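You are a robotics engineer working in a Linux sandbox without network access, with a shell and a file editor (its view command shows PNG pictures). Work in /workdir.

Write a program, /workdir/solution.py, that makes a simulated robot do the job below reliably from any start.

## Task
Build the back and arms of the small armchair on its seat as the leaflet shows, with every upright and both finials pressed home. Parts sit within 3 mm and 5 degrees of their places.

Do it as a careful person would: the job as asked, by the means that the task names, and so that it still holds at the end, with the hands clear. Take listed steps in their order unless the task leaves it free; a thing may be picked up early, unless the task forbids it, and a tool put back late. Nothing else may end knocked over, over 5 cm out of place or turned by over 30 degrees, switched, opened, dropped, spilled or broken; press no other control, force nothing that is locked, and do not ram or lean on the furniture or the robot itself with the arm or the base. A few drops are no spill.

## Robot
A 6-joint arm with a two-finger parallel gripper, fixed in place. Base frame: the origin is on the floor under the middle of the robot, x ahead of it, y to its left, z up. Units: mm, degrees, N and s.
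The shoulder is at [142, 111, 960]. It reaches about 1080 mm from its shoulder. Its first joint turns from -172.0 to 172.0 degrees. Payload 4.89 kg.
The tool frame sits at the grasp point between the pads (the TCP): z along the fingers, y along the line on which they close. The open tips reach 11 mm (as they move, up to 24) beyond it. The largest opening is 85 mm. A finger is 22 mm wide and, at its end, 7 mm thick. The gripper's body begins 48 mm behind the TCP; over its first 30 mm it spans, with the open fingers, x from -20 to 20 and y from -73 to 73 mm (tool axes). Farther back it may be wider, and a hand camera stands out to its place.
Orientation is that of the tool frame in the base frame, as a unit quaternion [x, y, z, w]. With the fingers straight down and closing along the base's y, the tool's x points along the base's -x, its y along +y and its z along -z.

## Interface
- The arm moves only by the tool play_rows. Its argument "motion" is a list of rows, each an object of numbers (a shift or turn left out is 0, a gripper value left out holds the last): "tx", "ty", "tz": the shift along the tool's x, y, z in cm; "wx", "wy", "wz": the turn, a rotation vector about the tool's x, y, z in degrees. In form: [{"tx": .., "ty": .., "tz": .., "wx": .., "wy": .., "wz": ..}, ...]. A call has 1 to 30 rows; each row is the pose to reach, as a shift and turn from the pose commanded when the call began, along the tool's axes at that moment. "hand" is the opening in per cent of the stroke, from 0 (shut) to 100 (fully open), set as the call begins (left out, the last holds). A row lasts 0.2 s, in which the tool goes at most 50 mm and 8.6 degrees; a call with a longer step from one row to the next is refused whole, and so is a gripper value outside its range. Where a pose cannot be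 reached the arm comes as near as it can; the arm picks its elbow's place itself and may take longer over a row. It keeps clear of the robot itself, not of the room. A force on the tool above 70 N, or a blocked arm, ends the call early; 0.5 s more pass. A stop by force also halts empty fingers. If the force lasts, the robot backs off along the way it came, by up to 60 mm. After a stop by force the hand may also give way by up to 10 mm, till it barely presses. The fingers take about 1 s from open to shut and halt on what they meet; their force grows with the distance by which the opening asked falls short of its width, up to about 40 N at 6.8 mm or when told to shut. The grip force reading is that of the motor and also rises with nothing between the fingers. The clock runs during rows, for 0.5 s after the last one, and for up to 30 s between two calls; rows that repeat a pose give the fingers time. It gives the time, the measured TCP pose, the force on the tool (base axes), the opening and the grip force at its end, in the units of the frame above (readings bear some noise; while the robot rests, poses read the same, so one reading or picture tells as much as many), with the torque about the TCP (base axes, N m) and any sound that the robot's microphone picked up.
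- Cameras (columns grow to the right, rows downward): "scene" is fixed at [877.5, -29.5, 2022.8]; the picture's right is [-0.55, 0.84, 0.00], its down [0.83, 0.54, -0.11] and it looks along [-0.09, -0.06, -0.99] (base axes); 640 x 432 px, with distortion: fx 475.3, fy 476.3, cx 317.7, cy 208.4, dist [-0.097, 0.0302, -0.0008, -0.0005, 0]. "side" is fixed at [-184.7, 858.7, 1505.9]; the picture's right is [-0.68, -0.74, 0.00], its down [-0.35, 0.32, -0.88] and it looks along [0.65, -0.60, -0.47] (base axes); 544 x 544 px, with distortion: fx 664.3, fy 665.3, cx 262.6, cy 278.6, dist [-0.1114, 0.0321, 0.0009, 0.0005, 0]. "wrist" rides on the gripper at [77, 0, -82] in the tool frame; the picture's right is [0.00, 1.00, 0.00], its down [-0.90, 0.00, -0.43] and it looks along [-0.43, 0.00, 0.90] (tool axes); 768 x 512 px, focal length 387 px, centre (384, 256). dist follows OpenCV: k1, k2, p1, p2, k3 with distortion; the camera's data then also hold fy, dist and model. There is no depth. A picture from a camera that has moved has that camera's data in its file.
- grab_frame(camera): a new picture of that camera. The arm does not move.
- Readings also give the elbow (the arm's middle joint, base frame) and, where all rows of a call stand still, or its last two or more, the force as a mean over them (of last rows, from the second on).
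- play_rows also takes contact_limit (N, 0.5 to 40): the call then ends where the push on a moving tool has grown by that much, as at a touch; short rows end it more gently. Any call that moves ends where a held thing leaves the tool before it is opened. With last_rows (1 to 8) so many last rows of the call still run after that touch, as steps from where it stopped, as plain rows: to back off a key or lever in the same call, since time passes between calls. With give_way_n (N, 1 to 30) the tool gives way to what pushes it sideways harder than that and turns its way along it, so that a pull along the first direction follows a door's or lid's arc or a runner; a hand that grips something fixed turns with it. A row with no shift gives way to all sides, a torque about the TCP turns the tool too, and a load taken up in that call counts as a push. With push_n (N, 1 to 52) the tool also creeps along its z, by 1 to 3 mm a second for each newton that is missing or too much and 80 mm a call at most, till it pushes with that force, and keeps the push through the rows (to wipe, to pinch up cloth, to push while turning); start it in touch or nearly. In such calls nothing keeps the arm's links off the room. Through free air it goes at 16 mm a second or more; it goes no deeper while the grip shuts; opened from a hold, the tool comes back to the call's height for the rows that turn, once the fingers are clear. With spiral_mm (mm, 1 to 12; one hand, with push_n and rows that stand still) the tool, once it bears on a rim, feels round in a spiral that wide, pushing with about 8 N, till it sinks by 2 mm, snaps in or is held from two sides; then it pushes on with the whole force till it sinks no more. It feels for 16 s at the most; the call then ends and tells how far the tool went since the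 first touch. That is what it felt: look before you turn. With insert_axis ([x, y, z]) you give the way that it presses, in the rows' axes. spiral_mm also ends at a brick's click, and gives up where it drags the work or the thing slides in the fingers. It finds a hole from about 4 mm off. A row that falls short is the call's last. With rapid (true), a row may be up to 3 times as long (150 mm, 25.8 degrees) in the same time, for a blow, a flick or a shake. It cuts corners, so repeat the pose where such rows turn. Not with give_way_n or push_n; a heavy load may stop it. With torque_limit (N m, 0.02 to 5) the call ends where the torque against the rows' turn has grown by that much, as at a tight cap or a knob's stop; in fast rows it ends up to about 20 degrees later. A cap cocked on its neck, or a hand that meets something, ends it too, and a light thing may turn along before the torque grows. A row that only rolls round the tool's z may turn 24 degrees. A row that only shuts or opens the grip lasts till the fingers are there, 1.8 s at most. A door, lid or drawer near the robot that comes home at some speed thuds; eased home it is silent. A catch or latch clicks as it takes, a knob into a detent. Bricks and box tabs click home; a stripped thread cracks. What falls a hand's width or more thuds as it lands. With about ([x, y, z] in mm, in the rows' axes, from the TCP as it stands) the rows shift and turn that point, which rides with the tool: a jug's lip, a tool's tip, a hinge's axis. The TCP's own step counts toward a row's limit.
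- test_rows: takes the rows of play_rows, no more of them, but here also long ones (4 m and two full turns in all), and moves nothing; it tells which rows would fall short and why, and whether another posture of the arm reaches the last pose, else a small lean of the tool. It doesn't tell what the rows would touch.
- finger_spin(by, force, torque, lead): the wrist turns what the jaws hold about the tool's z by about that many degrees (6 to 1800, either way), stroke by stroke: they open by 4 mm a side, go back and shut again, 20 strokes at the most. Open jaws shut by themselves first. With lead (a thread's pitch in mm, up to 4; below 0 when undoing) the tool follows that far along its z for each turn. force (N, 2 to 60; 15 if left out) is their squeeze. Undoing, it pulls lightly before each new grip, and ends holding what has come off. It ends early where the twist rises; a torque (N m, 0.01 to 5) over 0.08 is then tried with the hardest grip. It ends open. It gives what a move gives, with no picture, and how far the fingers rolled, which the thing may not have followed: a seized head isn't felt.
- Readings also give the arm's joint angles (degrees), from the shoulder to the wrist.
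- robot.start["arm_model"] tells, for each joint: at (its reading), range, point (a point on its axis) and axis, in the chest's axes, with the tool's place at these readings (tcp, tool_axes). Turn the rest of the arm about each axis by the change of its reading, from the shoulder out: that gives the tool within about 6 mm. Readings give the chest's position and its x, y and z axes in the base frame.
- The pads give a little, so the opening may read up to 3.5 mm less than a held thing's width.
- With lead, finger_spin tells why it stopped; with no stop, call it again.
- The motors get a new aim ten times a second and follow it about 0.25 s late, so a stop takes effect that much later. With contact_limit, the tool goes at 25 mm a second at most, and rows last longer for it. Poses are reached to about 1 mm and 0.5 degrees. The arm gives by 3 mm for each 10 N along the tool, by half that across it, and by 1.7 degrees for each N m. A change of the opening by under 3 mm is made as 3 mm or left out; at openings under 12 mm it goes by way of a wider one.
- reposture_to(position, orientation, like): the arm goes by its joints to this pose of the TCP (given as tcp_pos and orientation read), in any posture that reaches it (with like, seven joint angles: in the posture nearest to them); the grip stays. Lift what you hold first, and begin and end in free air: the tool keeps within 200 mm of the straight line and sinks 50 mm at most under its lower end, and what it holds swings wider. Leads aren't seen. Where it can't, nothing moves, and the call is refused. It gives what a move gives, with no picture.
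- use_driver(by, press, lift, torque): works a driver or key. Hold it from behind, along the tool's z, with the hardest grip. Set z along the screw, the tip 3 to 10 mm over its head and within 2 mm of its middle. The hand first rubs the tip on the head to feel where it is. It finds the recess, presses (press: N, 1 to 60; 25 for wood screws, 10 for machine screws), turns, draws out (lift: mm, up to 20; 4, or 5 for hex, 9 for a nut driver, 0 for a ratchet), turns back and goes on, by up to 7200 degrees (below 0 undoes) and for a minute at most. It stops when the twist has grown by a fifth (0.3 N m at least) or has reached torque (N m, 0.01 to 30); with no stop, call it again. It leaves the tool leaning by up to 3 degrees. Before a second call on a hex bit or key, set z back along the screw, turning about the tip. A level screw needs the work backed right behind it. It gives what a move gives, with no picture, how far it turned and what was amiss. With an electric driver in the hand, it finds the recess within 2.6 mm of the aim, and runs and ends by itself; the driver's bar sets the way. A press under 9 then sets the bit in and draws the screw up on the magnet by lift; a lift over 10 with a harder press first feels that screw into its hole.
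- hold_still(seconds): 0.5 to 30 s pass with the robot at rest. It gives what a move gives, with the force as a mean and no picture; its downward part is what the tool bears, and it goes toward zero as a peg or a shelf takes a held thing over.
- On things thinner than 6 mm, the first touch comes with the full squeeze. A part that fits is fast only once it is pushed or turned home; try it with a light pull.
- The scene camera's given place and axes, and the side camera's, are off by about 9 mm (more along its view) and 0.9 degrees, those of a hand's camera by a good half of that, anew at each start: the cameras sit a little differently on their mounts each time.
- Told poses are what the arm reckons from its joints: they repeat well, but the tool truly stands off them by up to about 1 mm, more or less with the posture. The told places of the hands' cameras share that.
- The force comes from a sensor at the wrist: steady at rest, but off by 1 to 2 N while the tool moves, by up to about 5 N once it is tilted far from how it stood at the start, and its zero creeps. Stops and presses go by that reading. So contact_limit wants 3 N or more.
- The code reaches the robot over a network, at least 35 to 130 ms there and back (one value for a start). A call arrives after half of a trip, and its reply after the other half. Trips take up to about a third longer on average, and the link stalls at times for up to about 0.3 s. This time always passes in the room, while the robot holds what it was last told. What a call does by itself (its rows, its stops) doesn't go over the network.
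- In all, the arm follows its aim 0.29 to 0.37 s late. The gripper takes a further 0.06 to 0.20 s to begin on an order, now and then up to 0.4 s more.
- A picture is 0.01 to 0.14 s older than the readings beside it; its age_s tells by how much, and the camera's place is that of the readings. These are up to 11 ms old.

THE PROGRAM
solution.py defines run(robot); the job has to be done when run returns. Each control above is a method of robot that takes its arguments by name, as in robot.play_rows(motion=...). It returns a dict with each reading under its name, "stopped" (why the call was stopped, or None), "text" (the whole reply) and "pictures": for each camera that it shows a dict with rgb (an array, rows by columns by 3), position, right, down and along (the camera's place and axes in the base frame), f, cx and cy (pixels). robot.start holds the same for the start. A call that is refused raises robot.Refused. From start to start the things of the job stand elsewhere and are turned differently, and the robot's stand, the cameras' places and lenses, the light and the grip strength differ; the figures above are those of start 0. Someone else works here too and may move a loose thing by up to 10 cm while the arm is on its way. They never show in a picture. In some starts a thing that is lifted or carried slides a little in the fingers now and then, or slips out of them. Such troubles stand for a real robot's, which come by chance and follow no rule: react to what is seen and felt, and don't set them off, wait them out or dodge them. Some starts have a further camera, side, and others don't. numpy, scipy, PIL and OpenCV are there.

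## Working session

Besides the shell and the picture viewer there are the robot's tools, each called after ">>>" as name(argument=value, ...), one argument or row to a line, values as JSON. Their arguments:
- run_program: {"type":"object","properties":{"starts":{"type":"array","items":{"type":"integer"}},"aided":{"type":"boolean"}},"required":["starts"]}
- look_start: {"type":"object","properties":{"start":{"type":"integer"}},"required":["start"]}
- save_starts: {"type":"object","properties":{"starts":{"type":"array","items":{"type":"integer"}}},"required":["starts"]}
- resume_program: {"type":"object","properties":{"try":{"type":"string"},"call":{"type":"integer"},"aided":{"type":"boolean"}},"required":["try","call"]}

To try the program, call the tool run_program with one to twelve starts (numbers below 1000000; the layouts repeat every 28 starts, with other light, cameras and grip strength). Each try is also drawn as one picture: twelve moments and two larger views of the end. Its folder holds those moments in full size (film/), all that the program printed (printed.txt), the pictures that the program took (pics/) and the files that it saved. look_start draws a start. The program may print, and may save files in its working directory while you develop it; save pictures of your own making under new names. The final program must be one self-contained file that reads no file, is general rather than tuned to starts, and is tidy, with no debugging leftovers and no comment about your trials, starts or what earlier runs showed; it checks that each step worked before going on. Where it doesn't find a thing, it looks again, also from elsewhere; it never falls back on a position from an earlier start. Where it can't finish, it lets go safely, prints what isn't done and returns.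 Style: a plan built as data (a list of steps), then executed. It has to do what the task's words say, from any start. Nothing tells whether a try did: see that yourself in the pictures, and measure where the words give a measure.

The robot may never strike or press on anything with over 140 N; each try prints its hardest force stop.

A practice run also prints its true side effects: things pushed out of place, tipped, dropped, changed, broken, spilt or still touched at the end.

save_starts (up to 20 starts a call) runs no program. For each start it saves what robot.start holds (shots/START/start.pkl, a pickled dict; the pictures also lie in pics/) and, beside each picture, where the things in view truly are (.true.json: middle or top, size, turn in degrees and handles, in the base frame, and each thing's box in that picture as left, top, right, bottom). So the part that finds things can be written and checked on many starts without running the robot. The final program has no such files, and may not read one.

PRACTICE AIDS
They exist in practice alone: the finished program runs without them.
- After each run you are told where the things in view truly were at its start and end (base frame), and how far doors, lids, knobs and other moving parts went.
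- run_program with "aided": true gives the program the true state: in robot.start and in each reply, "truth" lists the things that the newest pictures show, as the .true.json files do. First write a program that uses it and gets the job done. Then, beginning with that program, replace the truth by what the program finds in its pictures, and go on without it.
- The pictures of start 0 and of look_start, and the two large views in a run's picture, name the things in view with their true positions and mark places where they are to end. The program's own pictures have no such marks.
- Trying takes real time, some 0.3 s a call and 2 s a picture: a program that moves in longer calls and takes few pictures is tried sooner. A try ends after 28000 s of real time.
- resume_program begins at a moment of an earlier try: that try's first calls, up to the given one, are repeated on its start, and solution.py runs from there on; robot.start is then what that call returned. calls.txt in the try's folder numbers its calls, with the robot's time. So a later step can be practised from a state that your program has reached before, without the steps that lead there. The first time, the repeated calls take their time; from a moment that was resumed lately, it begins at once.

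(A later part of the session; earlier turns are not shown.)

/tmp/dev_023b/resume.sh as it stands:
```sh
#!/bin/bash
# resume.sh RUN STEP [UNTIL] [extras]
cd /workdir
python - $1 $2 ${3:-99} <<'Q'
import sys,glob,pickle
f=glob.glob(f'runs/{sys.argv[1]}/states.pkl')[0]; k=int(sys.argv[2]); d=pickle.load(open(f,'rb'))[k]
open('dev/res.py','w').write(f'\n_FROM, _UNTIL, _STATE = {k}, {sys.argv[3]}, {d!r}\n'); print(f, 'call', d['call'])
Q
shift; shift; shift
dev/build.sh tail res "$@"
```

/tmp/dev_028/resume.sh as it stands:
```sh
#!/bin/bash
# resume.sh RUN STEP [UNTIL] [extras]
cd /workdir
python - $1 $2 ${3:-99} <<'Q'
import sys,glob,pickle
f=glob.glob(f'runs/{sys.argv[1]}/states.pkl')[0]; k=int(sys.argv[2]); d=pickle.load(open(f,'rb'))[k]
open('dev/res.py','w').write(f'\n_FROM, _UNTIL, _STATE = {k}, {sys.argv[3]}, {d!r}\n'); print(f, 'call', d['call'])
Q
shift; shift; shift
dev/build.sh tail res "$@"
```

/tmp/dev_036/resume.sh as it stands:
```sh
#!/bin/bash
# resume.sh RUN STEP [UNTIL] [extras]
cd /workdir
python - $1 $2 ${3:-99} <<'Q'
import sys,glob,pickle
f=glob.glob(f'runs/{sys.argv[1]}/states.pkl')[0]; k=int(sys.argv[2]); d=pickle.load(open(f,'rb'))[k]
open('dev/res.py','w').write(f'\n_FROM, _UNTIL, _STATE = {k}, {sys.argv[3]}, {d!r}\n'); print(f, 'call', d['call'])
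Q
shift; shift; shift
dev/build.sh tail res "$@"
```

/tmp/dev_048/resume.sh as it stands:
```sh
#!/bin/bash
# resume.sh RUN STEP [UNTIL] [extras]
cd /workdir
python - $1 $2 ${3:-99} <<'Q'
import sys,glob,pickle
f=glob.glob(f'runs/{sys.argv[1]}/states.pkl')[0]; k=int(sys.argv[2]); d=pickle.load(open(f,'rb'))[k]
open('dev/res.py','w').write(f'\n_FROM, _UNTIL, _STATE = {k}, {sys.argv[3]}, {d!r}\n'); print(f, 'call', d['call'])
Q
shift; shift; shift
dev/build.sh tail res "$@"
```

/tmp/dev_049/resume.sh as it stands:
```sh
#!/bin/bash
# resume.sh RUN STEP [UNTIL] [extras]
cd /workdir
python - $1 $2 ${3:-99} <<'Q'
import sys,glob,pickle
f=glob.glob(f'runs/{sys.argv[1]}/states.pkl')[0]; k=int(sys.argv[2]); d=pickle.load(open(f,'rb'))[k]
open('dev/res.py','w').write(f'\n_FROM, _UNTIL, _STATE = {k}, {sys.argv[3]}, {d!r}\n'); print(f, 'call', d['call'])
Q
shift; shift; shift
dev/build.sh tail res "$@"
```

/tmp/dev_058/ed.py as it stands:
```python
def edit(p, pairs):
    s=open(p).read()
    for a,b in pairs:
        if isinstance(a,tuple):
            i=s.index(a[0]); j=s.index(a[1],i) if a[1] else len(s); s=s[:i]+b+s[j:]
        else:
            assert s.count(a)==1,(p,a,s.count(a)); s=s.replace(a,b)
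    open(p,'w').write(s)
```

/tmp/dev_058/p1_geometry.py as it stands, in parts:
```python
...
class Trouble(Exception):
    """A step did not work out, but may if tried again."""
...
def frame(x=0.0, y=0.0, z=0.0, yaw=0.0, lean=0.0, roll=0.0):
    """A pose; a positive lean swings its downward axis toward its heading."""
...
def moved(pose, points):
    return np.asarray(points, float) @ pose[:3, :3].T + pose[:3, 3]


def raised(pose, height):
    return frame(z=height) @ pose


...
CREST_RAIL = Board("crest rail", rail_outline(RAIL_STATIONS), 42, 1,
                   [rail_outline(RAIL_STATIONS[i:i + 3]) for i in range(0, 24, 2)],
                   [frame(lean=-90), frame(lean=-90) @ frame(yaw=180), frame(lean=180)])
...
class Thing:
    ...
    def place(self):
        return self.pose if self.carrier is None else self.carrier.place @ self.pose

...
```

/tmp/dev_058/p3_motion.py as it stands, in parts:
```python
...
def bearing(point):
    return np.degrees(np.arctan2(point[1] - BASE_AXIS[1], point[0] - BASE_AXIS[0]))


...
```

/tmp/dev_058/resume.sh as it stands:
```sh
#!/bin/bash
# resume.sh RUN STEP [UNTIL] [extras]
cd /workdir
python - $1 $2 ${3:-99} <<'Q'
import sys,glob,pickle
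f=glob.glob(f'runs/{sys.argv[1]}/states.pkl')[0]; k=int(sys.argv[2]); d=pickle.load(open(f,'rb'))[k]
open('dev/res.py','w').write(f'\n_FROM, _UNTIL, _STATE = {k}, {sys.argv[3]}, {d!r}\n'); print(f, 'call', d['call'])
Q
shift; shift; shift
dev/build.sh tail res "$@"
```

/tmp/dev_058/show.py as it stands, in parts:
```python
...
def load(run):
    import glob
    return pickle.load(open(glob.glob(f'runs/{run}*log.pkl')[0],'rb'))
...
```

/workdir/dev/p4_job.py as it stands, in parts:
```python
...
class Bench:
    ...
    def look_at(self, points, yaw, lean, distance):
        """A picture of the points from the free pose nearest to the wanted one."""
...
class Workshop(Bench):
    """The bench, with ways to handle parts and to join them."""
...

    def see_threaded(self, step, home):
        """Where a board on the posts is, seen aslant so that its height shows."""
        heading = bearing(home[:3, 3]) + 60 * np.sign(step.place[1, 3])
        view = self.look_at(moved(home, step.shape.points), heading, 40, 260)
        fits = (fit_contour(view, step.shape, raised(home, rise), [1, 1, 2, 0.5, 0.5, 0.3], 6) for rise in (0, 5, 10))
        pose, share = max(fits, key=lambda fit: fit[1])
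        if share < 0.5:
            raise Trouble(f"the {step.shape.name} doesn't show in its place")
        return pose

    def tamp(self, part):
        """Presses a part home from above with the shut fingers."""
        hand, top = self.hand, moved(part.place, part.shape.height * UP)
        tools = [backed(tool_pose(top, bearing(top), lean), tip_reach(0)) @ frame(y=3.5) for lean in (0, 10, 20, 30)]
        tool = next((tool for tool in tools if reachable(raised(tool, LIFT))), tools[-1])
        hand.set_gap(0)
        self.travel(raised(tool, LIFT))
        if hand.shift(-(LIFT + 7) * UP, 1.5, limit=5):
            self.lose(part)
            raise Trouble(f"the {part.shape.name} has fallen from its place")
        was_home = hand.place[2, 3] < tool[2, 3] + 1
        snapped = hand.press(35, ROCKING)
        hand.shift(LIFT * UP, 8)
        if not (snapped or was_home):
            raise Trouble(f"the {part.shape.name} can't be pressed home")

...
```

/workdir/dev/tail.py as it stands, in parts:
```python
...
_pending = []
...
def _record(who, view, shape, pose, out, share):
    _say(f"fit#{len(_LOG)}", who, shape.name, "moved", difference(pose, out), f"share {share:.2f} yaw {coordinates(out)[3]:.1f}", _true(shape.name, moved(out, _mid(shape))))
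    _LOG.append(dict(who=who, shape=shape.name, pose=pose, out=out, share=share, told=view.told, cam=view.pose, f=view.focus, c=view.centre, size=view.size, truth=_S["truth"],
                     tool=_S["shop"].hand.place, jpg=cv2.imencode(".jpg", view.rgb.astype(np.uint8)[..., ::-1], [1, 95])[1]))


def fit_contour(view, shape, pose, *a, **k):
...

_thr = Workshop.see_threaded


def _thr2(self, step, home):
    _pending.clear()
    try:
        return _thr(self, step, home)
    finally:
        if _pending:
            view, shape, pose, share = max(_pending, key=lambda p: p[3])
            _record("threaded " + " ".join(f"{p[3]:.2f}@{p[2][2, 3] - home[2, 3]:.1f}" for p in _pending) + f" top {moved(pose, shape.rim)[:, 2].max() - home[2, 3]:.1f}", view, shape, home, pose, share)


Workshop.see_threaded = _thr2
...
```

View /workdir/pics/show.png

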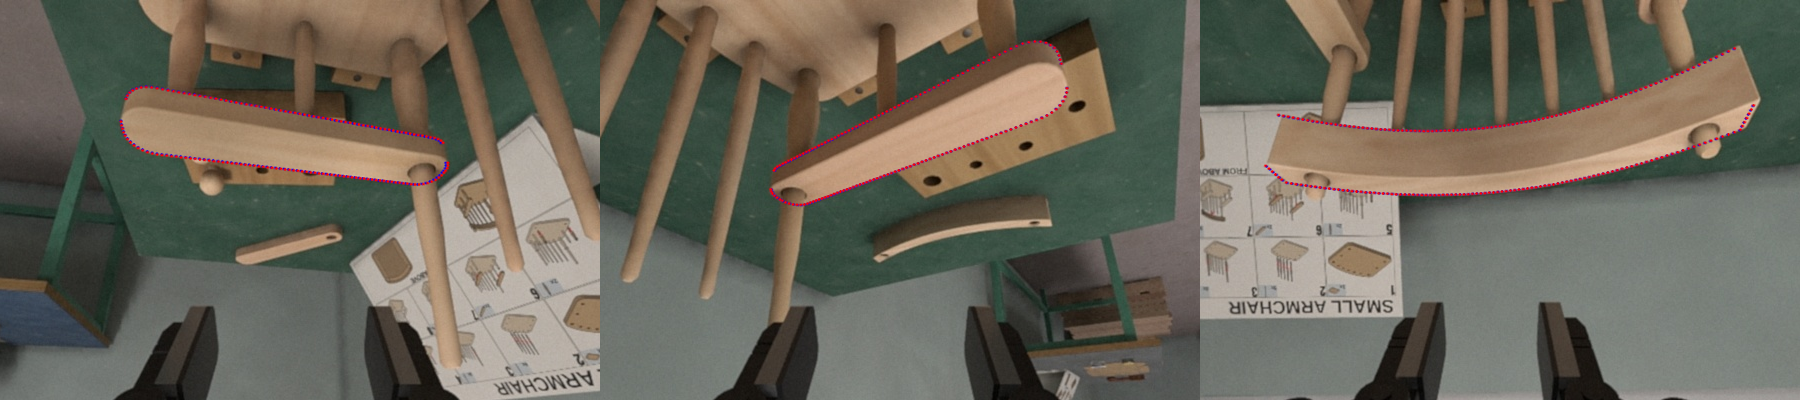

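```bash
cd /workdir; ls runs/058_start119 runs/058_start119/* | head -40; python - <<'E'
import pickle
L=pickle.load(open('runs/058_start119/log.pkl','rb'))
T=L[-1]['truth']
print(type(T)); 
for x in (T['things'] if isinstance(T,dict) else T)[:30]: print(x)
E
```

```text
runs/058_start119/calls.txt
runs/058_start119/film.png
runs/058_start119/log.pkl
runs/058_start119/printed.txt
runs/058_start119/solution.py
runs/058_start119/states.pkl

runs/058_start119:
calls.txt
film
film.png
log.pkl
pics
printed.txt
solution.py
states.pkl

runs/058_start119/film:
00_0s.png
01_61s.png
02_104s.png
03_172s.png
04_274s.png
05_425s.png
06_592s.png
07_815s.png
08_1007s.png
09_1247s.png
10_1457s.png
11_1767s.png

runs/058_start119/pics:
000_scene.json
000_scene.png
000_side.json
000_side.png
000_wrist.json
000_wrist.png
005_scene.json
005_scene.png
<class 'list'>
{'name': 'chair arm', 'centre': [811.0, -170.0, 876.0], 'size': [41.0, 212.0, 18.0], 'yaw': -90.0, 'tilt': 0, 'foot_top_z': [867.0, 885.0]}
{'name': 'chair arm', 'centre': [810.0, 70.0, 876.0], 'size': [41.0, 212.0, 18.0], 'yaw': -90.0, 'tilt': 0, 'foot_top_z': [867.0, 885.0]}
{'name': 'curved crest rail', 'centre': [907.0, -49.0, 983.0], 'size': [284.0, 57.0, 42.0], 'yaw': -90.0, 'tilt': 1, 'foot_top_z': [961.0, 1004.0]}
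{'name': 'back post', 'centre': [899.0, 71.0, 882.0], 'size': [26.0, 26.0, 271.0], 'yaw': -142.0, 'tilt': 0, 'foot_top_z': [746.0, 1017.0]}
{'name': 'back post', 'centre': [900.0, -169.0, 882.0], 'size': [26.0, 26.0, 271.0], 'yaw': -115.0, 'tilt': 0, 'foot_top_z': [746.0, 1017.0]}
{'name': 'long spindle', 'centre': [915.0, 27.0, 861.0], 'size': [15.0, 15.0, 230.0], 'yaw': -106.0, 'tilt': 0, 'foot_top_z': [746.0, 976.0]}
{'name': 'long spindle', 'centre': [916.0, -125.0, 861.0], 'size': [15.0, 15.0, 230.0], 'yaw': -53.0, 'tilt': 0, 'foot_top_z': [746.0, 976.0]}
{'name': 'long spindle', 'centre': [923.0, -11.0, 861.0], 'size': [15.0, 15.0, 230.0], 'yaw': -115.0, 'tilt': 0, 'foot_top_z': [746.0, 976.0]}
{'name': 'long spindle', 'centre': [923.0, -87.0, 861.0], 'size': [15.0, 15.0, 230.0], 'yaw': -46.0, 'tilt': 0, 'foot_top_z': [746.0, 976.0]}
{'name': 'long spindle', 'centre': [926.0, -49.0, 861.0], 'size': [15.0, 15.0, 230.0], 'yaw': -111.0, 'tilt': 0, 'foot_top_z': [746.0, 976.0]}
{'name': 'arm stump', 'centre': [734.0, -170.0, 812.0], 'size': [22.0, 22.0, 132.0], 'yaw': -90.0, 'tilt': 0, 'foot_top_z': [746.0, 878.0]}
{'name': 'arm stump', 'centre': [733.0, 70.0, 812.0], 'size': [22.0, 22.0, 132.0], 'yaw': -97.0, 'tilt': 0, 'foot_top_z': [746.0, 878.0]}
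{'name': 'short spindle', 'centre': [817.0, -170.0, 812.0], 'size': [15.0, 15.0, 132.0], 'yaw': -88.0, 'tilt': 0, 'foot_top_z': [746.0, 878.0]}
{'name': 'short spindle', 'centre': [816.0, 70.0, 812.0], 'size': [15.0, 15.0, 132.0], 'yaw': -67.0, 'tilt': 0, 'foot_top_z': [746.0, 878.0]}
{'name': 'ball finial', 'centre': [901.0, -169.0, 1020.0], 'size': [27.0, 27.0, 30.0], 'yaw': -99.0, 'tilt': 0, 'foot_top_z': [1004.0, 1035.0]}
{'name': 'ball finial', 'centre': [897.0, 70.0, 1053.0], 'size': [27.0, 27.0, 30.0], 'yaw': -62.0, 'tilt': 1, 'foot_top_z': [1037.0, 1068.0]}
```

```bash
cd /workdir; cat > dev/t_ends.py <<'E'
import sys,glob,pickle,numpy as np
np.set_printoptions(suppress=True,linewidth=200,precision=1)
bow=lambda y:26*(1-(y/120)**2)
for f in sorted(sum((glob.glob(f'runs/{p}/log.pkl') for p in sys.argv[1:]),[])):
    L=pickle.load(open(f,'rb'))
    if not L or not L[-1]['truth']: continue
    T=L[-1]['truth']; g=lambda n:np.array([x['centre'] for x in T if n in x['name']])
    if len(g('rail'))<1 or abs(g('rail')[0,2]-983)>2 or len(g('stump'))<2 or len(g('short sp'))<2 or len(g('long sp'))<5 or len(g('post'))<2 or len(g('chair arm'))<2: continue
    srt=lambda a:a[np.argsort(a[:,1])]
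    P=np.vstack([srt(g('stump')),srt(g('short sp')),srt(g('post')),srt(g('long sp'))])[:,:2]
    M=np.array([(-166,-120),(-166,120),(-83,-120),(-83,120),(0,-120),(0,120)]+[(bow(y),y) for y in (-76,-38,0,38,76)],float)
    a,b=M-M.mean(0),P-P.mean(0); t=np.arctan2((a[:,0]*b[:,1]-a[:,1]*b[:,0]).sum(),(a*b).sum())
    R=np.array([[np.cos(t),-np.sin(t)],[np.sin(t),np.cos(t)]]); loc=lambda p:(p[:,:2]-P.mean(0))@R+M.mean(0)
    fin=g('finial'); fin=fin[abs(fin[:,2]-1020)<2]
    print(f[5:-8].ljust(14),'rail',loc(g('rail'))[0]-[7.8,0],'arms',(loc(srt(g('chair arm')))-[(-89,-120),(-89,120)]).ravel(),'fin',(loc(fin)-[0,-120])[0] if len(fin) else '', 'up %.1f'%np.abs(loc(P)-M).max())
E
python dev/t_ends.py '058_*' '049_*' '035_*' '028_*'
```

```text
028_start56    rail [-0.4  0.1] arms [-0.3 -0.1  0.  -0.1] fin [-0.3  0.1] up 0.6
028_start59    rail [-0.7  0.1] arms [ 0.3 -0.1 -0.1 -0.1] fin [0.3 0.1] up 0.7
028_start63    rail [-0.4 -0.5] arms [ 0.1 -0.1 -0.4 -0.1] fin [0.1 0.5] up 0.6
028_start65    rail [-0.1 -0. ] arms [-0.4  0.  -0.2  0. ] fin [-0.4 -0. ] up 0.6
028_start66    rail [-0.6 -0.1] arms [-1.   0.1  0.3  0.1] fin [ 0. -0.] up 0.7
028_start67    rail [-0.1 -0.5] arms [-0.   0.3 -0.5  0.2] fin [-0.   0.4] up 0.6
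028_start75    rail [-0.6  0.3] arms [-0.2 -0.4  0.6  0.6] fin [-0.2 -0.7] up 0.7
028_start77    rail [0.4 0.1] arms [-0.7 -0.1  0.  -0.1] fin [0.3 0. ] up 0.7
028_start78    rail [0.6 0.1] arms [ 0.5 -0.1  0.2 -0.1] fin [-0.5  0. ] up 0.8
028_start79    rail [-0.6  0.1] arms [ 0.3 -0.1  0.  -0.1] fin [-0.7  0. ] up 0.7
035_start5035  rail [ 0.1 -0.3] arms [ 0.2  0.5 -0.4  0.5] fin [ 0.2 -0.3] up 0.5
035_start5046  rail [-0.3  0.1] arms [-0.2 -0.1  0.3 -0.1] fin [-0.2 -0.9] up 0.5
035_start5050  rail [-0.8  0. ] arms [ 0. -0. -0. -0.] fin [0. 0.] up 0.6
035_start5073  rail [-0.4 -0. ] arms [-0.1 -0.4 -0.  -0.4] fin [-0.1 -0. ] up 0.4
035_start5084  rail [-0.6  0.1] arms [ 0.3 -0.1  0.  -0.1] fin [0.3 0. ] up 0.7
035_start5091  rail [-0.7 -0. ] arms [-1.   0.   0.1  0. ] fin [ 0. -0.] up 0.5
035_start5111  rail [-1.4 -0.5] arms [-0.  -0.2 -0.1 -0.2] fin [-1.  -1.5] up 0.6
035_start5115  rail [-0.8 -0.5] arms [-0.7  0.2 -0.3  0.2] fin [0.3 0.5] up 0.7
035_start5117  rail [-0.3  0.2] arms [-0.  -0.4  0.1 -0.4] fin [-0.   0.2] up 0.5
035_start61    rail [-0.7  0. ] arms [-0.9 -0.   0.  -0. ] fin [0.1 0. ] up 0.5
035_start72    rail [-1.4  0.5] arms [ 0.1 -0.3 -0.4 -0.2] fin [ 0.1 -0.4] up 0.6
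049_start100   rail [-0.6  0. ] arms [0.2 0.  0.2 0. ] fin [0.2 0. ] up 0.4
049_start102   rail [-0.1  0. ] arms [-0.2 -0.  -0.4 -0. ] fin [-0.2  0. ] up 0.6
049_start105   rail [-0.7 -0. ] arms [0.  0.  0.1 0. ] fin [ 0. -0.] up 0.5
049_start109   rail [-1.2  0. ] arms [-0.9  0.4  0.1  0.4] fin [0.1 0. ] up 0.6
049_start87    rail [0.1 0. ] arms [-0.1 -0.  -0.1 -0. ] fin [-0.1  0. ] up 0.5
049_start88    rail [0. 0.] arms [-0.2  0.   0.8  0. ] fin [-0.2  0. ] up 0.4
049_start95    rail [-1.1  0.2] arms [-0.1  0.  -0.5  0. ] fin [-0.1 -0.9] up 0.9
058_start104   rail [-0.6  0. ] arms [0.2 0.  0.2 0. ] fin [0.2 0. ] up 0.4
058_start106   rail [0. 0.] arms [-0.2  0.  -0.2  0. ] fin [-0.2  0. ] up 0.4
058_start110   rail [-0.6  0.3] arms [-1.1  0.5  0.4 -0.5] fin [-0.1  0.3] up 0.6
058_start117   rail [-0.8  0. ] arms [ 0.1 -0.  -0.1 -0. ] fin [0.1 0. ] up 0.6
058_start118   rail [-0.5 -0. ] arms [0.2 0.  0.4 0. ] fin [ 0.2 -1. ] up 0.6
058_start119   rail [-0.4  0.1] arms [-0.2 -0.4 -0.  -0.4] fin [0.8 0.2] up 0.4
058_start120   rail [-0.6  0. ] arms [-0.8  0.   0.2  0. ] fin [0.2 0. ] up 0.4
058_start121   rail [-0.9  0. ] arms [-0.2  0.1  0.   0.1] fin [-0.2  0.1] up 0.8
058_start122   rail [0.1 0.1] arms [ 0.1 -0.1  0.7 -0.1] fin [0.1 0.1] up 0.7
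058_start124   rail [0.9 0. ] arms [-0.2 -0.   0.6 -0. ] fin  up 0.6
058_start84    rail [-0.7  0. ] arms [ 0.1 -0.   0.  -0. ] fin [0.1 0. ] up 0.5
```

```bash
cd /workdir; sed -n '/^class Chart/,/^def find_edges/p' dev/p2_vision.py; grep -E "find ball|pinpoint" runs/058_start124/printed.txt | cut -c1-130 | head -30
```

```text
class Chart:
    """A grid over a level plane."""

    def __init__(self, area, cell, z=0.0):
        self.corner, self.cell, self.z = np.array(area[:2], float), cell, z
        x, y = np.meshgrid(np.arange(area[0], area[2], cell), np.arange(area[1], area[3], cell))
        self.points = np.stack([x, y, np.full(x.shape, float(z))], axis=-1)
        self.shape = x.shape

    @classmethod
    def around(cls, point, span, cell, z=0.0):
        half = cell * np.ceil(span / cell)
        return cls((*(point[:2] - half), *(point[:2] + half + cell / 2)), cell, z)

    def shift(self, pose):
        self.points, self.corner = moved(pose, self.points), self.corner + pose[:2, 3]

    def cells(self, points):
        """The rows and columns under the points."""
        cells = np.round((points[:, 1::-1] - self.corner[::-1]) / self.cell).astype(int)
        return tuple(np.clip(cells, 0, np.array(self.shape) - 1).T)

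    def lay_out(self, view, image):
        """The image as it falls on the plane, and 0 where the view doesn't reach."""
        pixels = view.project(self.points)
        return (view.sample(image, pixels) * view.shows(pixels, 0)).astype(np.float32)

    def paint(self, image, points, value):
        hull = cv2.convexHull(np.round((points[:, :2] - self.corner) / self.cell * 16).astype(np.int32))
        cv2.fillConvexPoly(image, hull, float(value), shift=4)

    def shadow(self, pieces, pose, eye):
        """The cells that the pieces hide from the eye."""
        mask = np.zeros(self.shape, np.float32)
        for piece in pieces:
            sight = moved(pose, piece) - eye
            self.paint(mask, eye + sight * np.clip((self.z - eye[2]) / np.minimum(sight[:, 2:], -1), 0, 8), 1)
        return mask

    def grown(self, image, margin):
        size = 2 * int(round(margin / self.cell)) + 1
        return cv2.dilate(image, cv2.getStructuringElement(cv2.MORPH_ELLIPSE, (size, size)))

    def best_match(self, image, stencils, allowed=1):
        """The (score, x, y, yaw) at which one of the stencils, keyed by yaw, fits best."""
        best = (-np.inf, 0, 0, 0)
        for yaw, stencil in stencils:
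            scores = cv2.filter2D(image, -1, stencil, borderType=cv2.BORDER_CONSTANT) * allowed
            cell = np.unravel_index(np.argmax(scores), scores.shape)
            best = max(best, (float(scores[cell]), *self.points[cell][:2], float(yaw)))
        return best


def match_shape(chart, wood, pieces, yaws, eye, anchor=None, within=np.inf):
    """Finds pieces on a chart of woodness, as they would look at the anchor or right under the eye.

    Returns the share of them that fits, and their pose.
    """
    anchor = eye if anchor is None else anchor
    base = frame(*anchor[:2], chart.z)
    reach = max(norm(piece[:, :2], axis=1).max() for piece in pieces)
    height = max(piece[:, 2].max() for piece in pieces)
    slant = (norm(anchor[:2] - eye[:2]) + reach) * height / max(eye[2] - chart.z - height, 100)
    patch = Chart.around(anchor, reach + slant + 25, chart.cell, chart.z)

    def inside(yaw):
        return patch.shadow(pieces, base @ frame(yaw=yaw), eye)

    def stencil(yaw):
        mask = inside(yaw)
        return mask - 0.5 * (patch.grown(mask, 16) - patch.grown(mask, 4))

    allowed = norm(chart.points[..., :2] - anchor[:2], axis=-1) < within
    score, x, y, yaw = chart.best_match(wood, ((yaw, stencil(yaw)) for yaw in yaws), allowed)
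    return score / np.abs(stencil(yaw)).sum(), frame(x, y, chart.z, yaw)


def match_holes(view, near, z):
    """The seat's pose to a few mm, by the pattern of its dark holes."""
    chart = Chart.around(near, 330, 2.0, z + SEAT.height)
    light = chart.lay_out(view, view.brightness())
    ground = cv2.medianBlur(np.clip(light, 0, 255).astype(np.uint8), 15).astype(np.float32)
    on_wood = cv2.medianBlur(((chart.lay_out(view, view.woodness()) > 0) | (light > GLARE)).astype(np.uint8), 15)
    dark = cv2.GaussianBlur(np.clip(1 - light / (ground + 1), 0, 0.6) * on_wood, (0, 0), 1.2)
    patch = Chart.around(np.zeros(2), 215, chart.cell)

    def stencil(yaw):
        mask = np.zeros(patch.shape, np.float32)
        for x, y, _ in moved(frame(yaw=yaw), SEAT_HOLES):
            patch.paint(mask, arc(x, y, 2), 1)
        return mask / mask.sum()

    score, x, y, yaw = chart.best_match(dark, ((yaw, stencil(yaw)) for yaw in range(-180, 180, 2)))
    return frame(x, y, z, yaw) if score > 0.25 else None


def hole_centre(view, light, guess, radius, reach):
    """The pixel at the middle of a seat hole's mouth, or None where it doesn't show clearly near the guess."""
    patch = Chart.around(guess, reach + radius, 0.5, guess[2])
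    if not view.shows(view.project(guess), 6):
        return None
    values = view.sample(light, view.project(patch.points))
    ground = np.percentile(values, 65)
    if values.min() > 0.6 * ground:
        return None
    blurred = cv2.GaussianBlur(np.minimum(values, 0.8 * ground), (0, 0), 5)
    blurred[norm(patch.points - guess, axis=-1) > reach] = ground
    centre = patch.points[np.unravel_index(blurred.argmin(), blurred.shape)].copy()
    spokes = at_height(arc(0, 0, 1, count=48), 0)
    radii = np.arange(radius + 4, radius - 3, -0.1)
    for _ in range(4):
        pixels = view.project(centre + spokes[:, None] * radii[:, None])
        values = view.sample(light, pixels)
        fall = -gaussian_filter1d(values, 2.5, axis=1, order=1)
        past_rim = np.cumsum(values < 0.66 * np.median(values[:, :8], axis=1).clip(0.8 * ground)[:, None], axis=1) > 0
        steepest = np.argmax(past_rim[:, :-1] & (np.diff(fall, axis=1) <= 0), axis=1)
        rim = (centre + spokes * radii[steepest, None])[(steepest > 3) & view.shows(pixels[:, 20], 0), :2]
        if len(rim) < 28:
            return None
        circle = least_squares(lambda c: np.r_[norm(rim - c[:2], axis=1) - c[2], c[2] - radius], [*centre[:2], radius],
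                               loss="soft_l1", f_scale=0.15)
        centre[:2] = circle.x[:2]
    clear = np.median(np.abs(circle.fun)) < 0.3 and abs(circle.x[2] - radius) < 0.7
    return view.project(centre) if clear else None


def calibrate(views, seat):
    """Fits the wrist camera's true mounting and the seat's pose to the holes in all views."""
    holes = at_height(SEAT_HOLES[:, :2], SEAT.height - CHAMFER)
    sightings = []
    for view in views:
        light = view.brightness()
        for hole, radius in zip(holes, SEAT_HOLES[:, 2]):
            pixel = hole_centre(view, light, moved(seat, hole), radius, 9)
            if pixel is not None:
                sightings.append((view, hole, pixel))
    if len(sightings) < 4 * len(views):
        raise Trouble("the seat's holes don't show clearly")

    def misfit(x):
        pose = seat @ frame(*x[6:])
        for view in views:
            view.pose = view.told @ nudge(x[:6])
        errors = [view.project(moved(pose, hole)) - pixel for view, hole, pixel in sightings]
        return np.r_[np.ravel(errors), x[:3] / 10, x[3:6], (pose[2, 3] - TABLE_HEIGHT) / 2]

    fit = least_squares(misfit, np.zeros(10), loss="soft_l1", f_scale=0.5)
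    return nudge(fit.x[:6]), seat @ frame(*fit.x[6:]), np.median(np.abs(misfit(fit.x)))


def find_edges(view, pixels, normals, span, on_green):
[925] TROUBLE there is no free place to look from in look_at<close_looks<pinpoint<_pin2
[925] pinpoint False False [] [-3000.      0.     12.6] true-fit [3445.   -18.     2.4] yaw -70.0 tilt 180
[928] find ball finial [ 993.5 -362.4  749.5 -112.   -78.     0. ] 0.63 true-fit [-277.    39.    38.4] yaw -87.0 tilt 0
[943] pinpoint False False [0.32, 0.35, 0.29] [ 988.  -376.   752.6] true-fit [-277.    39.    38.4] yaw -87.0 tilt 0
[943] find ball finial [1158.  -326.5  749.5   82.   -78.     0. ] 0.56 true-fit [-449.   -25.    38.4] yaw -87.0 tilt 0
[949] pinpoint False False [0.15, 0.0, 0.01] [1160.  -312.   752.6] true-fit [-449.   -25.    38.4] yaw -87.0 tilt 0
[949] find ball finial [1175.5 -357.8  749.5 -104.   -78.     0. ] 0.57 true-fit [-461.    35.    38.4] yaw -87.0 tilt 0
[955] pinpoint False False [0.08, 0.29, 0.0] [1172.  -372.   752.6] true-fit [-461.    35.    38.4] yaw -87.0 tilt 0
[963] find ball finial [ 993.5 -362.4  749.5 -112.   -78.     0. ] 0.64 true-fit [-277.    39.    38.4] yaw -87.0 tilt 0
[982] pinpoint False False [0.37, 0.29, 0.4] [ 988.  -376.   752.6] true-fit [-277.    39.    38.4] yaw -87.0 tilt 0
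[982] find ball finial [1158.  -326.5  749.5   82.   -78.     0. ] 0.56 true-fit [-449.   -25.    38.4] yaw -87.0 tilt 0
[988] pinpoint False False [0.15, 0.0, 0.01] [1160.  -312.   752.6] true-fit [-449.   -25.    38.4] yaw -87.0 tilt 0
[988] find ball finial [1175.5 -357.8  749.5 -104.   -78.     0. ] 0.57 true-fit [-461.    35.    38.4] yaw -87.0 tilt 0
[994] pinpoint False False [0.0, 0.0, 0.14] [1172.  -372.   752.6] true-fit [-461.    35.    38.4] yaw -87.0 tilt 0
[996] find ball finial [ 991.3 -388.7  749.5  -30.   -78.    -0. ] 0.67 true-fit [-293.    59.    38.4] yaw -87.0 tilt 0
[1010] pinpoint False False [0.36, 0.07, 0.4] [1004.  -396.   752.6] true-fit [-293.    59.    38.4] yaw -87.0 tilt 0
[1010] find ball finial [ 997.3 -364.   749.5    0.   -78.     0. ] 0.60 true-fit [-301.    27.    38.4] yaw -87.0 tilt 0
[1024] pinpoint False False [0.28, 0.04, 0.43] [1012.  -364.   752.6] true-fit [-301.    27.    38.4] yaw -87.0 tilt 0
[1024] find ball finial [1127.9 -324.6  749.5  144.   -78.     0. ] 0.48 true-fit [-405.   -21.    38.4] yaw -87.0 tilt 0
[1038] pinpoint False False [0.26, 0.01, 0.01] [1116.  -316.   752.6] true-fit [-405.   -21.    38.4] yaw -87.0 tilt 0
[1044] find ball finial [ 623.4 -136.1  749.5  -54.   -78.    -0. ] 0.36 true-fit [  79.  -189.    38.4] yaw -87.0 tilt 0
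[1050] pinpoint False False [0.19, 0.5, 0.56] [ 632.  -148.   752.6] true-fit [  79.  -189.    38.4] yaw -87.0 tilt 0
[1050] find ball finial [ 623.4 -136.1  749.5  -54.   -78.    -0. ] 0.36 true-fit [  79.  -189.    38.4] yaw -87.0 tilt 0
[1056] pinpoint False False [0.46, 0.41, 0.37] [ 632.  -148.   752.6] true-fit [  79.  -189.    38.4] yaw -87.0 tilt 0
[1056] find ball finial [ 623.4 -136.1  749.5  -54.   -78.    -0. ] 0.36 true-fit [  79.  -189.    38.4] yaw -87.0 tilt 0
[1062] pinpoint False False [0.22, 0.46, 0.68] [ 632.  -148.   752.6] true-fit [  79.  -189.    38.4] yaw -87.0 tilt 0
[1064] find ball finial [ 782.  -224.5  749.5  162.   -78.     0. ] 0.38 true-fit [ -57.  -117.    38.4] yaw -87.0 tilt 0
[1070] pinpoint False False [0.27, 0.43, 0.22] [ 768.  -220.   752.6] true-fit [ -57.  -117.    38.4] yaw -87.0 tilt 0
[1070] find ball finial [ 782.  -224.5  749.5  162.   -78.     0. ] 0.38 true-fit [ -57.  -117.    38.4] yaw -87.0 tilt 0
[1076] pinpoint False False [0.55, 0.21, 0.27] [ 768.  -220.   752.6] true-fit [ -57.  -117.    38.4] yaw -87.0 tilt 0
```

```bash
cd /workdir; cat > dev/x_high.py <<'E'

import dataclasses as _dc
_low, _seen = Workshop.lower, set()


def _low2(self, step, home, height):
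    if id(step) in _seen:
        return _low(self, step, home, height)
    _seen.add(id(step))
    return _low(self, _dc.replace(step, slack=14), home @ (frame(4) if step.shape is CREST_RAIL else frame(yaw=1.6)), height)


Workshop.lower = _low2
E
dev/resume.sh 058_start119 13 15 x_high
```

```text
runs/058_start119/states.pkl call 700
```

```bash
cd /workdir; sed -n '/^class Survey/,$p' dev/p2_vision.py; sed -n '/^def marks_on_seat/,/^def /p' dev/p2_vision.py | head -30; tail -3 runs/058_start124/printed.txt | cut -c1-100; grep -c pinpoint runs/058_start124/printed.txt
```

```text
class Survey:
    """Where a picture shows wood on the table."""

    def __init__(self, view, chart, top):
        self.view, self.chart = view, chart
        wood = chart.lay_out(view, view.woodness())
        self.wood = np.where(chart.grown(top, 30) > 0, wood, -1)
        bare = chart.lay_out(view, view.greenness()) > 0.5
        self.paper = top * np.where(bare | (wood > 0), -1, 1).astype(np.float32)

    def discount(self, thing):
        """Leaves a known thing out of later searches."""
        known = self.chart.grown(self.chart.shadow(thing.pieces(), thing.place, self.view.eye), 6) > 0
        self.wood[known] = np.minimum(self.wood[known], 0)
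        if thing.shape is SEAT:
            self.wood += marks_on_seat(self.view, self.chart, thing)

    def find(self, thing):
        """The pose of the best match and the share of it that fits."""
        image = self.paper if thing.shape is LEAFLET else self.wood
        own, laden = ([moved(thing.rest, piece) for piece in pieces] for pieces in (thing.shape.pieces, thing.pieces()))
        _, pose = match_shape(self.chart, image, own, range(0, 360, 6), self.view.eye)
        yaws = coordinates(pose)[3] + np.add.outer([0, 180], np.arange(-12, 13, 2)).ravel()
        share, pose = match_shape(self.chart, image, laden, yaws, self.view.eye, pose[:3, 3], 200)
        return pose @ thing.rest, share
def marks_on_seat(view, chart, chair):
    """1 where a fallen part darkens the seat's top with its flanks and shadow, -1 on the rest of it, 0 elsewhere."""
    top = chart.shadow([at_height(SEAT.rim[:, :2], SEAT.height)], chair.pose, view.eye)
    holes = [at_height(arc(*hole), SEAT.height) for hole in SEAT_HOLES]
    hidden = chart.shadow(holes + chair.pieces()[len(SEAT.pieces):], chair.pose, view.eye)
    light = chart.lay_out(view, view.brightness())
    bare = 1 - chart.grown(np.maximum.reduce([1 - top, hidden, np.float32(light == 0)]), 6)
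    ground = -chart.grown(-chart.grown(light, 24), 24)
    dark = np.clip((0.86 - light / (ground + 1)) / 0.05, -1, 1)
    return bare * -chart.grown(-chart.grown(np.where(bare > 0, dark, -1), 12), 14)


def table_top(view):
.                                                                                                   
.                                                                                                   
calls 1249 real 2457 cpu 285
38
```

>>> resume_program(
  try="runs/058_start119",
  call=700,
  aided=true,
)

```text
start 119: the program ran to its end; ended at 1448 s after 122 calls; force stops 0; side effects: none; picture: runs/060_start119/film.png
truly, at the start (base frame, mm): chair arm middle [791.0, -418.0, 749.0], turned -90.0 degrees; chair arm middle [791.0, -499.0, 749.0], turned -86.0 degrees; curved crest rail middle [916.0, 348.0, 761.0], turned -176.0 degrees; back post middle [885.0, 219.0, 883.0], turned -92.0 degrees; back post middle [883.0, 163.0, 883.0], turned -92.0 degrees; long spindle middle [829.0, 222.0, 863.0], turned -92.0 degrees; long spindle middle [827.0, 166.0, 863.0], turned -92.0 degrees; long spindle middle [773.0, 224.0, 863.0], turned -92.0 degrees; long spindle middle [771.0, 168.0, 863.0], turned -92.0 degrees; long spindle middle [716.0, 198.0, 863.0], turned -92.0 degrees; arm stump middle [918.0, -288.0, 814.0], turned -95.0 degrees; arm stump middle [913.0, -344.0, 814.0], turned -95.0 degrees; short spindle middle [862.0, -284.0, 814.0], turned -95.0 degrees; short spindle middle [858.0, -339.0, 814.0], turned -95.0 degrees; ball finial middle [807.0, -279.0, 791.0], turned -95.0 degrees; ball finial middle [802.0, -335.0, 791.0], turned -95.0 degrees
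truly, at the end (base frame, mm): chair arm middle [810.0, -173.0, 887.0], turned -88.0 degrees; chair arm middle [791.0, -499.0, 749.0], turned -86.0 degrees; curved crest rail middle [916.0, 348.0, 761.0], turned -176.0 degrees; back post middle [900.0, 70.0, 882.0], turned -142.0 degrees; back post middle [899.0, -170.0, 882.0], turned -115.0 degrees; long spindle middle [915.0, 27.0, 861.0], turned -106.0 degrees; long spindle middle [916.0, -125.0, 861.0], turned -53.0 degrees; long spindle middle [923.0, -11.0, 861.0], turned -115.0 degrees; long spindle middle [924.0, -87.0, 861.0], turned -46.0 degrees; long spindle middle [926.0, -49.0, 861.0], turned -111.0 degrees; arm stump middle [735.0, -170.0, 812.0], turned -90.0 degrees; arm stump middle [733.0, 70.0, 812.0], turned -97.0 degrees; short spindle middle [818.0, -170.0, 812.0], turned -88.0 degrees; short spindle middle [816.0, 70.0, 812.0], turned -67.0 degrees; ball finial middle [807.0, -279.0, 791.0], turned -95.0 degrees; ball finial middle [802.0, -335.0, 791.0], turned -95.0 degrees
3
[809] TROUBLE the chair arm isn't where it was in confirm<come_to<grasp<thread
[816] find tall rack [804. 188. 740.  -0.  -0.   0.] 0.85 
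[816] find short rack [ 871.8 -312.1  740.    -4.    -0.     0. ] 0.96 
[816] find chair arm [ 893.9 -497.7  740.     4.    -0.     0. ] 0.93 true-fit [-14.    4.9   0. ] yaw -86.0 tilt 0
[816] find crest rail [918.5 343.9 740.  -84.   -0.    0. ] 0.78 true-fit [-3.4 12.   0. ] yaw -176.0 tilt 0
[818] fit#24 threaded 0.37@0.0 0.26@6.0 0.80@11.0 top 15.3 chair arm moved [ 1.1  0.4 11.   0.1  1.3  0.4] share 0.80 yaw 0.6 true-fit [-0.4 -2.3 -2.6] yaw -88.0 tilt 3
[819]    set_gap<grasp<thread {'hand': 58.8} [ 782.9  -92.7 1033.8] F [-0.9 -0.9  0.6] M0.15 gap 49.9 0.0   
[821] fit#25 confirm chair arm moved [-1.1 -5.   0.  -0.  -0.   0. ] share 0.55 yaw 0.6 true-fit [ 0.6  2.6 -2.6] yaw -88.0 tilt 3
[821] TROUBLE the chair arm isn't where it was in confirm<come_to<grasp<thread
Stopped, as the chair arm isn't where it was. Not done: put on chair arm, put on chair arm, put on crest rail, press on finial, press on finial.
.                                                                                                                                                                                                                                                                                                                                                                                                                                                                                                                                                                                                                                                                                                                            
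.                                                                                                                                                                                                                                                                                                                                                                                                                                                                                                                                                                                                                                                                                                                            
calls 822 real 308 cpu 26
```

```bash
cd /workdir; python - <<'E'
import sys; sys.path.insert(0,'dev')
from ed import edit
edit('dev/p4_job.py',[
(('    def see_threaded(self, step, home):','    def tamp('),
'''    def see_threaded(self, step, home):
        """Where a board on the posts is: a look from above shows its place, and one aslant its height."""
        points, heading = moved(home, step.shape.points), bearing(home[:3, 3])
        looks = [(self.look_at(points, heading, 0, 260), [1, 1, 0, 0, 0, 1.5]),
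                 (self.look_at(points, heading + 60 * np.sign(step.place[1, 3]), 40, 260), [0.3, 0.3, 2, 0.5, 1, 0])]

        def fit(pose):
            shares = []
            for view, spread in 2 * looks:
                pose, share = fit_contour(view, step.shape, pose, spread, 8)
                shares.append(share)
            return np.mean(shares[2:]), pose

        share, pose = max((fit(raised(home, rise)) for rise in (0, 6, 12)), key=lambda fit: fit[0])
        if share < 0.5:
            raise Trouble(f"the {step.shape.name} doesn't show in its place")
        return pose

''')])
edit('dev/tail.py',[(('''        if _pending:
            view, shape, pose, share = max(_pending, key=lambda p: p[3])
            _record("threaded''','''

Workshop.see_threaded'''),'''        if _pending:
            ends = [(a[3] + b[3], a, b) for a, b in zip(_pending[2::4], _pending[3::4])]
            _, a, (view, shape, pose, share) = max(ends, key=lambda e: e[0])
            _record("threaded " + " ".join(f"{e[1][3]:.2f},{e[2][3]:.2f}@{e[2][2][2, 3] - home[2, 3]:.1f}" for e in ends) + f" top {moved(pose, shape.rim)[:, 2].max() - home[2, 3]:.1f}", view, shape, home, pose, share)
''')])
E
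dev/resume.sh 058_start119 13 15 x_high
```

```text
runs/058_start119/states.pkl call 700
```

>>> resume_program(
  try="runs/058_start119",
  call=700,
  aided=true,
)

```text
start 119: the program ran to its end; ended at 1592 s after 201 calls; force stops 0; side effects: none; picture: runs/061_start119/film.png
truly, at the start (base frame, mm): chair arm middle [791.0, -418.0, 749.0], turned -90.0 degrees; chair arm middle [791.0, -499.0, 749.0], turned -86.0 degrees; curved crest rail middle [916.0, 348.0, 761.0], turned -176.0 degrees; back post middle [885.0, 219.0, 883.0], turned -92.0 degrees; back post middle [883.0, 163.0, 883.0], turned -92.0 degrees; long spindle middle [829.0, 222.0, 863.0], turned -92.0 degrees; long spindle middle [827.0, 166.0, 863.0], turned -92.0 degrees; long spindle middle [773.0, 224.0, 863.0], turned -92.0 degrees; long spindle middle [771.0, 168.0, 863.0], turned -92.0 degrees; long spindle middle [716.0, 198.0, 863.0], turned -92.0 degrees; arm stump middle [918.0, -288.0, 814.0], turned -95.0 degrees; arm stump middle [913.0, -344.0, 814.0], turned -95.0 degrees; short spindle middle [862.0, -284.0, 814.0], turned -95.0 degrees; short spindle middle [858.0, -339.0, 814.0], turned -95.0 degrees; ball finial middle [807.0, -279.0, 791.0], turned -95.0 degrees; ball finial middle [802.0, -335.0, 791.0], turned -95.0 degrees
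truly, at the end (base frame, mm): chair arm middle [812.0, -170.0, 876.0], turned -90.0 degrees; chair arm middle [811.0, 70.0, 876.0], turned -90.0 degrees; curved crest rail middle [909.0, -50.0, 983.0], turned -90.0 degrees; back post middle [901.0, 70.0, 882.0], turned -142.0 degrees; back post middle [901.0, -170.0, 882.0], turned -115.0 degrees; long spindle middle [916.0, 26.0, 861.0], turned -106.0 degrees; long spindle middle [917.0, -126.0, 861.0], turned -53.0 degrees; long spindle middle [924.0, -12.0, 861.0], turned -115.0 degrees; long spindle middle [924.0, -88.0, 861.0], turned -46.0 degrees; long spindle middle [927.0, -50.0, 861.0], turned -111.0 degrees; arm stump middle [735.0, -171.0, 812.0], turned -90.0 degrees; arm stump middle [733.0, 69.0, 812.0], turned -97.0 degrees; short spindle middle [818.0, -170.0, 812.0], turned -88.0 degrees; short spindle middle [816.0, 70.0, 812.0], turned -67.0 degrees; ball finial middle [807.0, -279.0, 791.0], turned -95.0 degrees; ball finial middle [802.0, -335.0, 791.0], turned -95.0 degrees
874]    shift<slip_over<thread {'contact_limit': 5} [ 920.4  -18.7 1057.6] F [ 0.2 -0.6 -1.6] M0.09 gap 21.6 32.3   
[876]    shift<slip_over<thread {'contact_limit': 5} [ 920.2  -18.5 1041.7] F [-0.1  0.5 -1.6] M0.03 gap 21.6 32.4   
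[877] fit#33 see_in_hand 0.91 crest rail moved [ 0.2 -0.3  0.4 -0.7 -0.   0.1] share 0.91 yaw -0.3 true-fit [-0.8 -0.1 -0.7] yaw -90.0 tilt 2
[880] level 44.1
[883]    shift<lower<_low2 {'contact_limit': 5} [ 925.3  -17.6 1005.6] F [-0.7 -0.  -1.7] M0.05 gap 21.6 33.0   
[884]    shift<lower<_low2 {'contact_limit': 5} [ 925.3  -17.6 1000.7] F [-1.1  0.6  1.7] M0.15 gap 21.6 32.5   
[885] fit#34 see_in_hand 0.91 crest rail moved [-0.3 -0.   0.  -0.  -0.  -0. ] share 0.91 yaw -0.0 true-fit [-0.8 -0.3 -0.9] yaw -90.0 tilt 0
[888] level 0.2
[889]    set_gap<let_go<lower {'hand': 37.6} [ 925.7  -16.8 1002. ] F [-0.5 -0.4 -0.3] M0.05 gap 31.9 0.1   
[899] fit#35 threaded 0.97,0.96@0.0 0.90,0.92@1.5 0.90,0.89@3.0 top 0.4 crest rail moved [ 3.7 -0.1  0.  -0.  -0.5 -0. ] share 0.96 yaw 0.2 true-fit [-0.3  0.3 -0.8] yaw -90.0 tilt 1
.                                                                                                                                                                                                                                                                                                                                                                                                                                                                                                                                                                                                                                                                                                                            
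.                                                                                                                                                                                                                                                                                                                                                                                                                                                                                                                                                                                                                                                                                                                            
calls 901 real 738 cpu 18
```

```bash
cd /workdir; grep -E "threaded|TROUBLE|level|confirm|inhand|see_in_hand" runs/061_start119/printed.txt | sed -E 's/  +/ /g' | cut -c1-210
```

```text
[711] fit#2 confirm chair arm moved [-0.2 -0.4 0. 0. 0. -0. ] share 1.00 yaw -0.3 true-fit [ 0.3 0.3 -0.7] yaw -90.0 tilt 0
[715] fit#3 confirm chair arm moved [ 0.1 0. 0. 0. 0. -0. ] share 1.00 yaw -0.3 true-fit [ 0.1 0.2 -0.7] yaw -90.0 tilt 0
[723] fit#4 see_in_hand 0.93 chair arm moved [ 0.5 -0.1 1.1 0. -0.5 0.2] share 0.93 yaw 0.3 true-fit [ 0.3 0.9 -0.6] yaw -90.0 tilt 1
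[728] fit#5 see_in_hand 0.97 chair arm moved [ 0.3 0.1 0.4 0. -0.2 0.1] share 0.97 yaw 0.4 true-fit [-0.1 0.3 -0.8] yaw -90.0 tilt 1
[731] level 140.2
[737] fit#6 see_in_hand 0.93 chair arm moved [-0.2 0. -0.3 0. 0.2 -0. ] share 0.93 yaw 2.1 true-fit [ 0.1 0.7 -1.4] yaw -88.0 tilt 1
[738] level 95.9
[744] fit#7 see_in_hand 0.93 chair arm moved [-0.3 -0.1 -0.8 0. 0.4 0. ] share 0.93 yaw 1.5 true-fit [ 0.3 0.9 -0.3] yaw -88.0 tilt 1
[747] level 51.7
[753] fit#8 see_in_hand 0.95 chair arm moved [ 0.1 0.1 0.7 0. -0.3 -0. ] share 0.95 yaw 1.5 true-fit [ 0.6 0.3 -0.8] yaw -88.0 tilt 0
[754] level 11.5
[760] fit#9 threaded 0.85,0.26@-3.7 0.87,0.90@10.5 0.94,0.90@10.7 top 11.0 chair arm moved [ 0.3 0.3 10.7 0.4 0.1 2.1] share 0.90 yaw 2.2 true-fit [ 0.5 0.5 -0.5] yaw -88.0 tilt 3
[763] fit#10 confirm chair arm moved [ 0.3 -0.2 0. -0. 0. 0. ] share 0.96 yaw 2.2 true-fit [ 0.2 0.6 -0.5] yaw -88.0 tilt 3
[767] fit#11 confirm chair arm moved [-0.3 -0.1 0. -0. 0. 0. ] share 0.90 yaw 2.2 true-fit [ 0.8 0.6 -0.5] yaw -88.0 tilt 3
[771] fit#12 see_in_hand 0.90 chair arm moved [ 0. -0.2 1.4 -0. -0.7 0.2] share 0.90 yaw 0.6 true-fit [ 0.6 0.2 -1.5] yaw -89.0 tilt 2
[772] level 2.1
[778] fit#13 threaded 0.94,0.97@0.5 0.96,0.97@0.7 0.28,0.61@17.8 top 0.9 chair arm moved [ 0.6 0.9 0.7 -0.1 0. 0.6] share 0.97 yaw 0.7 true-fit [ 0.3 0.4 -1.5] yaw -89.0 tilt 0
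[785] fit#16 confirm chair arm moved [-0.7 0.1 0. 0. 0. 0. ] share 1.00 yaw 4.4 true-fit [ 1.1 0.6 -0.7] yaw -86.0 tilt 0
[789] fit#17 confirm chair arm moved [ 0.3 -0.1 0. 0. 0. 0. ] share 1.00 yaw 4.4 true-fit [ 0.8 0.6 -0.7] yaw -86.0 tilt 0
[797] fit#18 see_in_hand 0.93 chair arm moved [ 0.3 -0.3 0.5 0. -0.2 0.2] share 0.93 yaw 0.3 true-fit [ 0.2 0.9 -0.6] yaw -90.0 tilt 0
[802] fit#19 see_in_hand 0.95 chair arm moved [-0.2 0. -0. -0. 0. -0.1] share 0.95 yaw -0.1 true-fit [ 1.2 -0. -0.8] yaw -90.0 tilt 0
[805] level 140.3
[809] fit#20 see_in_hand 0.97 chair arm moved [ 0.2 -0. -1.2 0. 0.6 -0. ] share 0.97 yaw 1.7 true-fit [ 0.1 -0.1 -0.8] yaw -88.0 tilt 1
[810] level 96.3
[814] fit#21 see_in_hand 1.00 chair arm moved [-0.2 -0.1 0. -0. -0. 0. ] share 1.00 yaw 1.8 true-fit [ 0.8 0.8 -0.7] yaw -88.0 tilt 0
[816] level 51.1
[820] fit#22 see_in_hand 0.95 chair arm moved [-0. 0. -3.3 -0. 1.6 0.1] share 0.95 yaw 1.8 true-fit [-0. 0.3 -1.4] yaw -88.0 tilt 3
[822] level 11.7
[829] fit#23 threaded 0.87,0.96@0.2 0.87,0.96@0.2 0.66,0.59@13.8 top 0.2 chair arm moved [ 0.5 0.7 0.2 0.3 -0. 0.5] share 0.96 yaw 0.7 true-fit [ 1.1 0.7 -0.9] yaw -90.0 tilt 0
[838] fit#27 confirm crest rail moved [0.1 0.4 0. 0. 0. 0. ] share 1.00 yaw -86.2 true-fit [ 0.8 0.5 -0.7] yaw -176.0 tilt 0
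[843] fit#28 confirm crest rail moved [0.2 0.7 0. 0. 0. 0. ] share 1.00 yaw -86.2 true-fit [ 0.1 0.7 -0.7] yaw -176.0 tilt 0
[861] fit#30 confirm crest rail moved [ 0.4 -0.3 0. 0. 0. -0. ] share 1.00 yaw 85.8 true-fit [ 0.6 -0.3 -0.7] yaw -4.0 tilt 0
[864] fit#31 confirm crest rail moved [ 0.2 0.9 0. 0. 0. -0. ] share 0.97 yaw 85.8 true-fit [ 1.5 -0.5 -0.7] yaw -4.0 tilt 0
[872] fit#32 see_in_hand 0.87 crest rail moved [ 0.6 0.2 -0.2 0.5 0.1 0.1] share 0.87 yaw 0.2 true-fit [-0.8 0.2 -1.1] yaw -90.0 tilt 0
[877] fit#33 see_in_hand 0.91 crest rail moved [ 0.2 -0.3 0.4 -0.7 -0. 0.1] share 0.91 yaw -0.3 true-fit [-0.8 -0.1 -0.7] yaw -90.0 tilt 2
[880] level 44.1
[885] fit#34 see_in_hand 0.91 crest rail moved [-0.3 -0. 0. -0. -0. -0. ] share 0.91 yaw -0.0 true-fit [-0.8 -0.3 -0.9] yaw -90.0 tilt 0
[888] level 0.2
[899] fit#35 threaded 0.97,0.96@0.0 0.90,0.92@1.5 0.90,0.89@3.0 top 0.4 crest rail moved [ 3.7 -0.1 0. -0. -0.5 -0. ] share 0.96 yaw 0.2 true-fit [-0.3 0.3 -0.8] yaw -90.0 tilt 1
```

```bash
cd /workdir; cat > dev/x_high.py <<'E'

_thr3, _seen = Workshop.see_threaded, set()


def _thr4(self, step, home):
    pose = _thr3(self, step, home)
    if id(step) in _seen:
        return pose
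    _seen.add(id(step))
    return raised(pose, 4.6)


Workshop.see_threaded = _thr4
E
dev/resume.sh 058_start119 15 15 x_high
```

```text
runs/058_start119/states.pkl call 815
```

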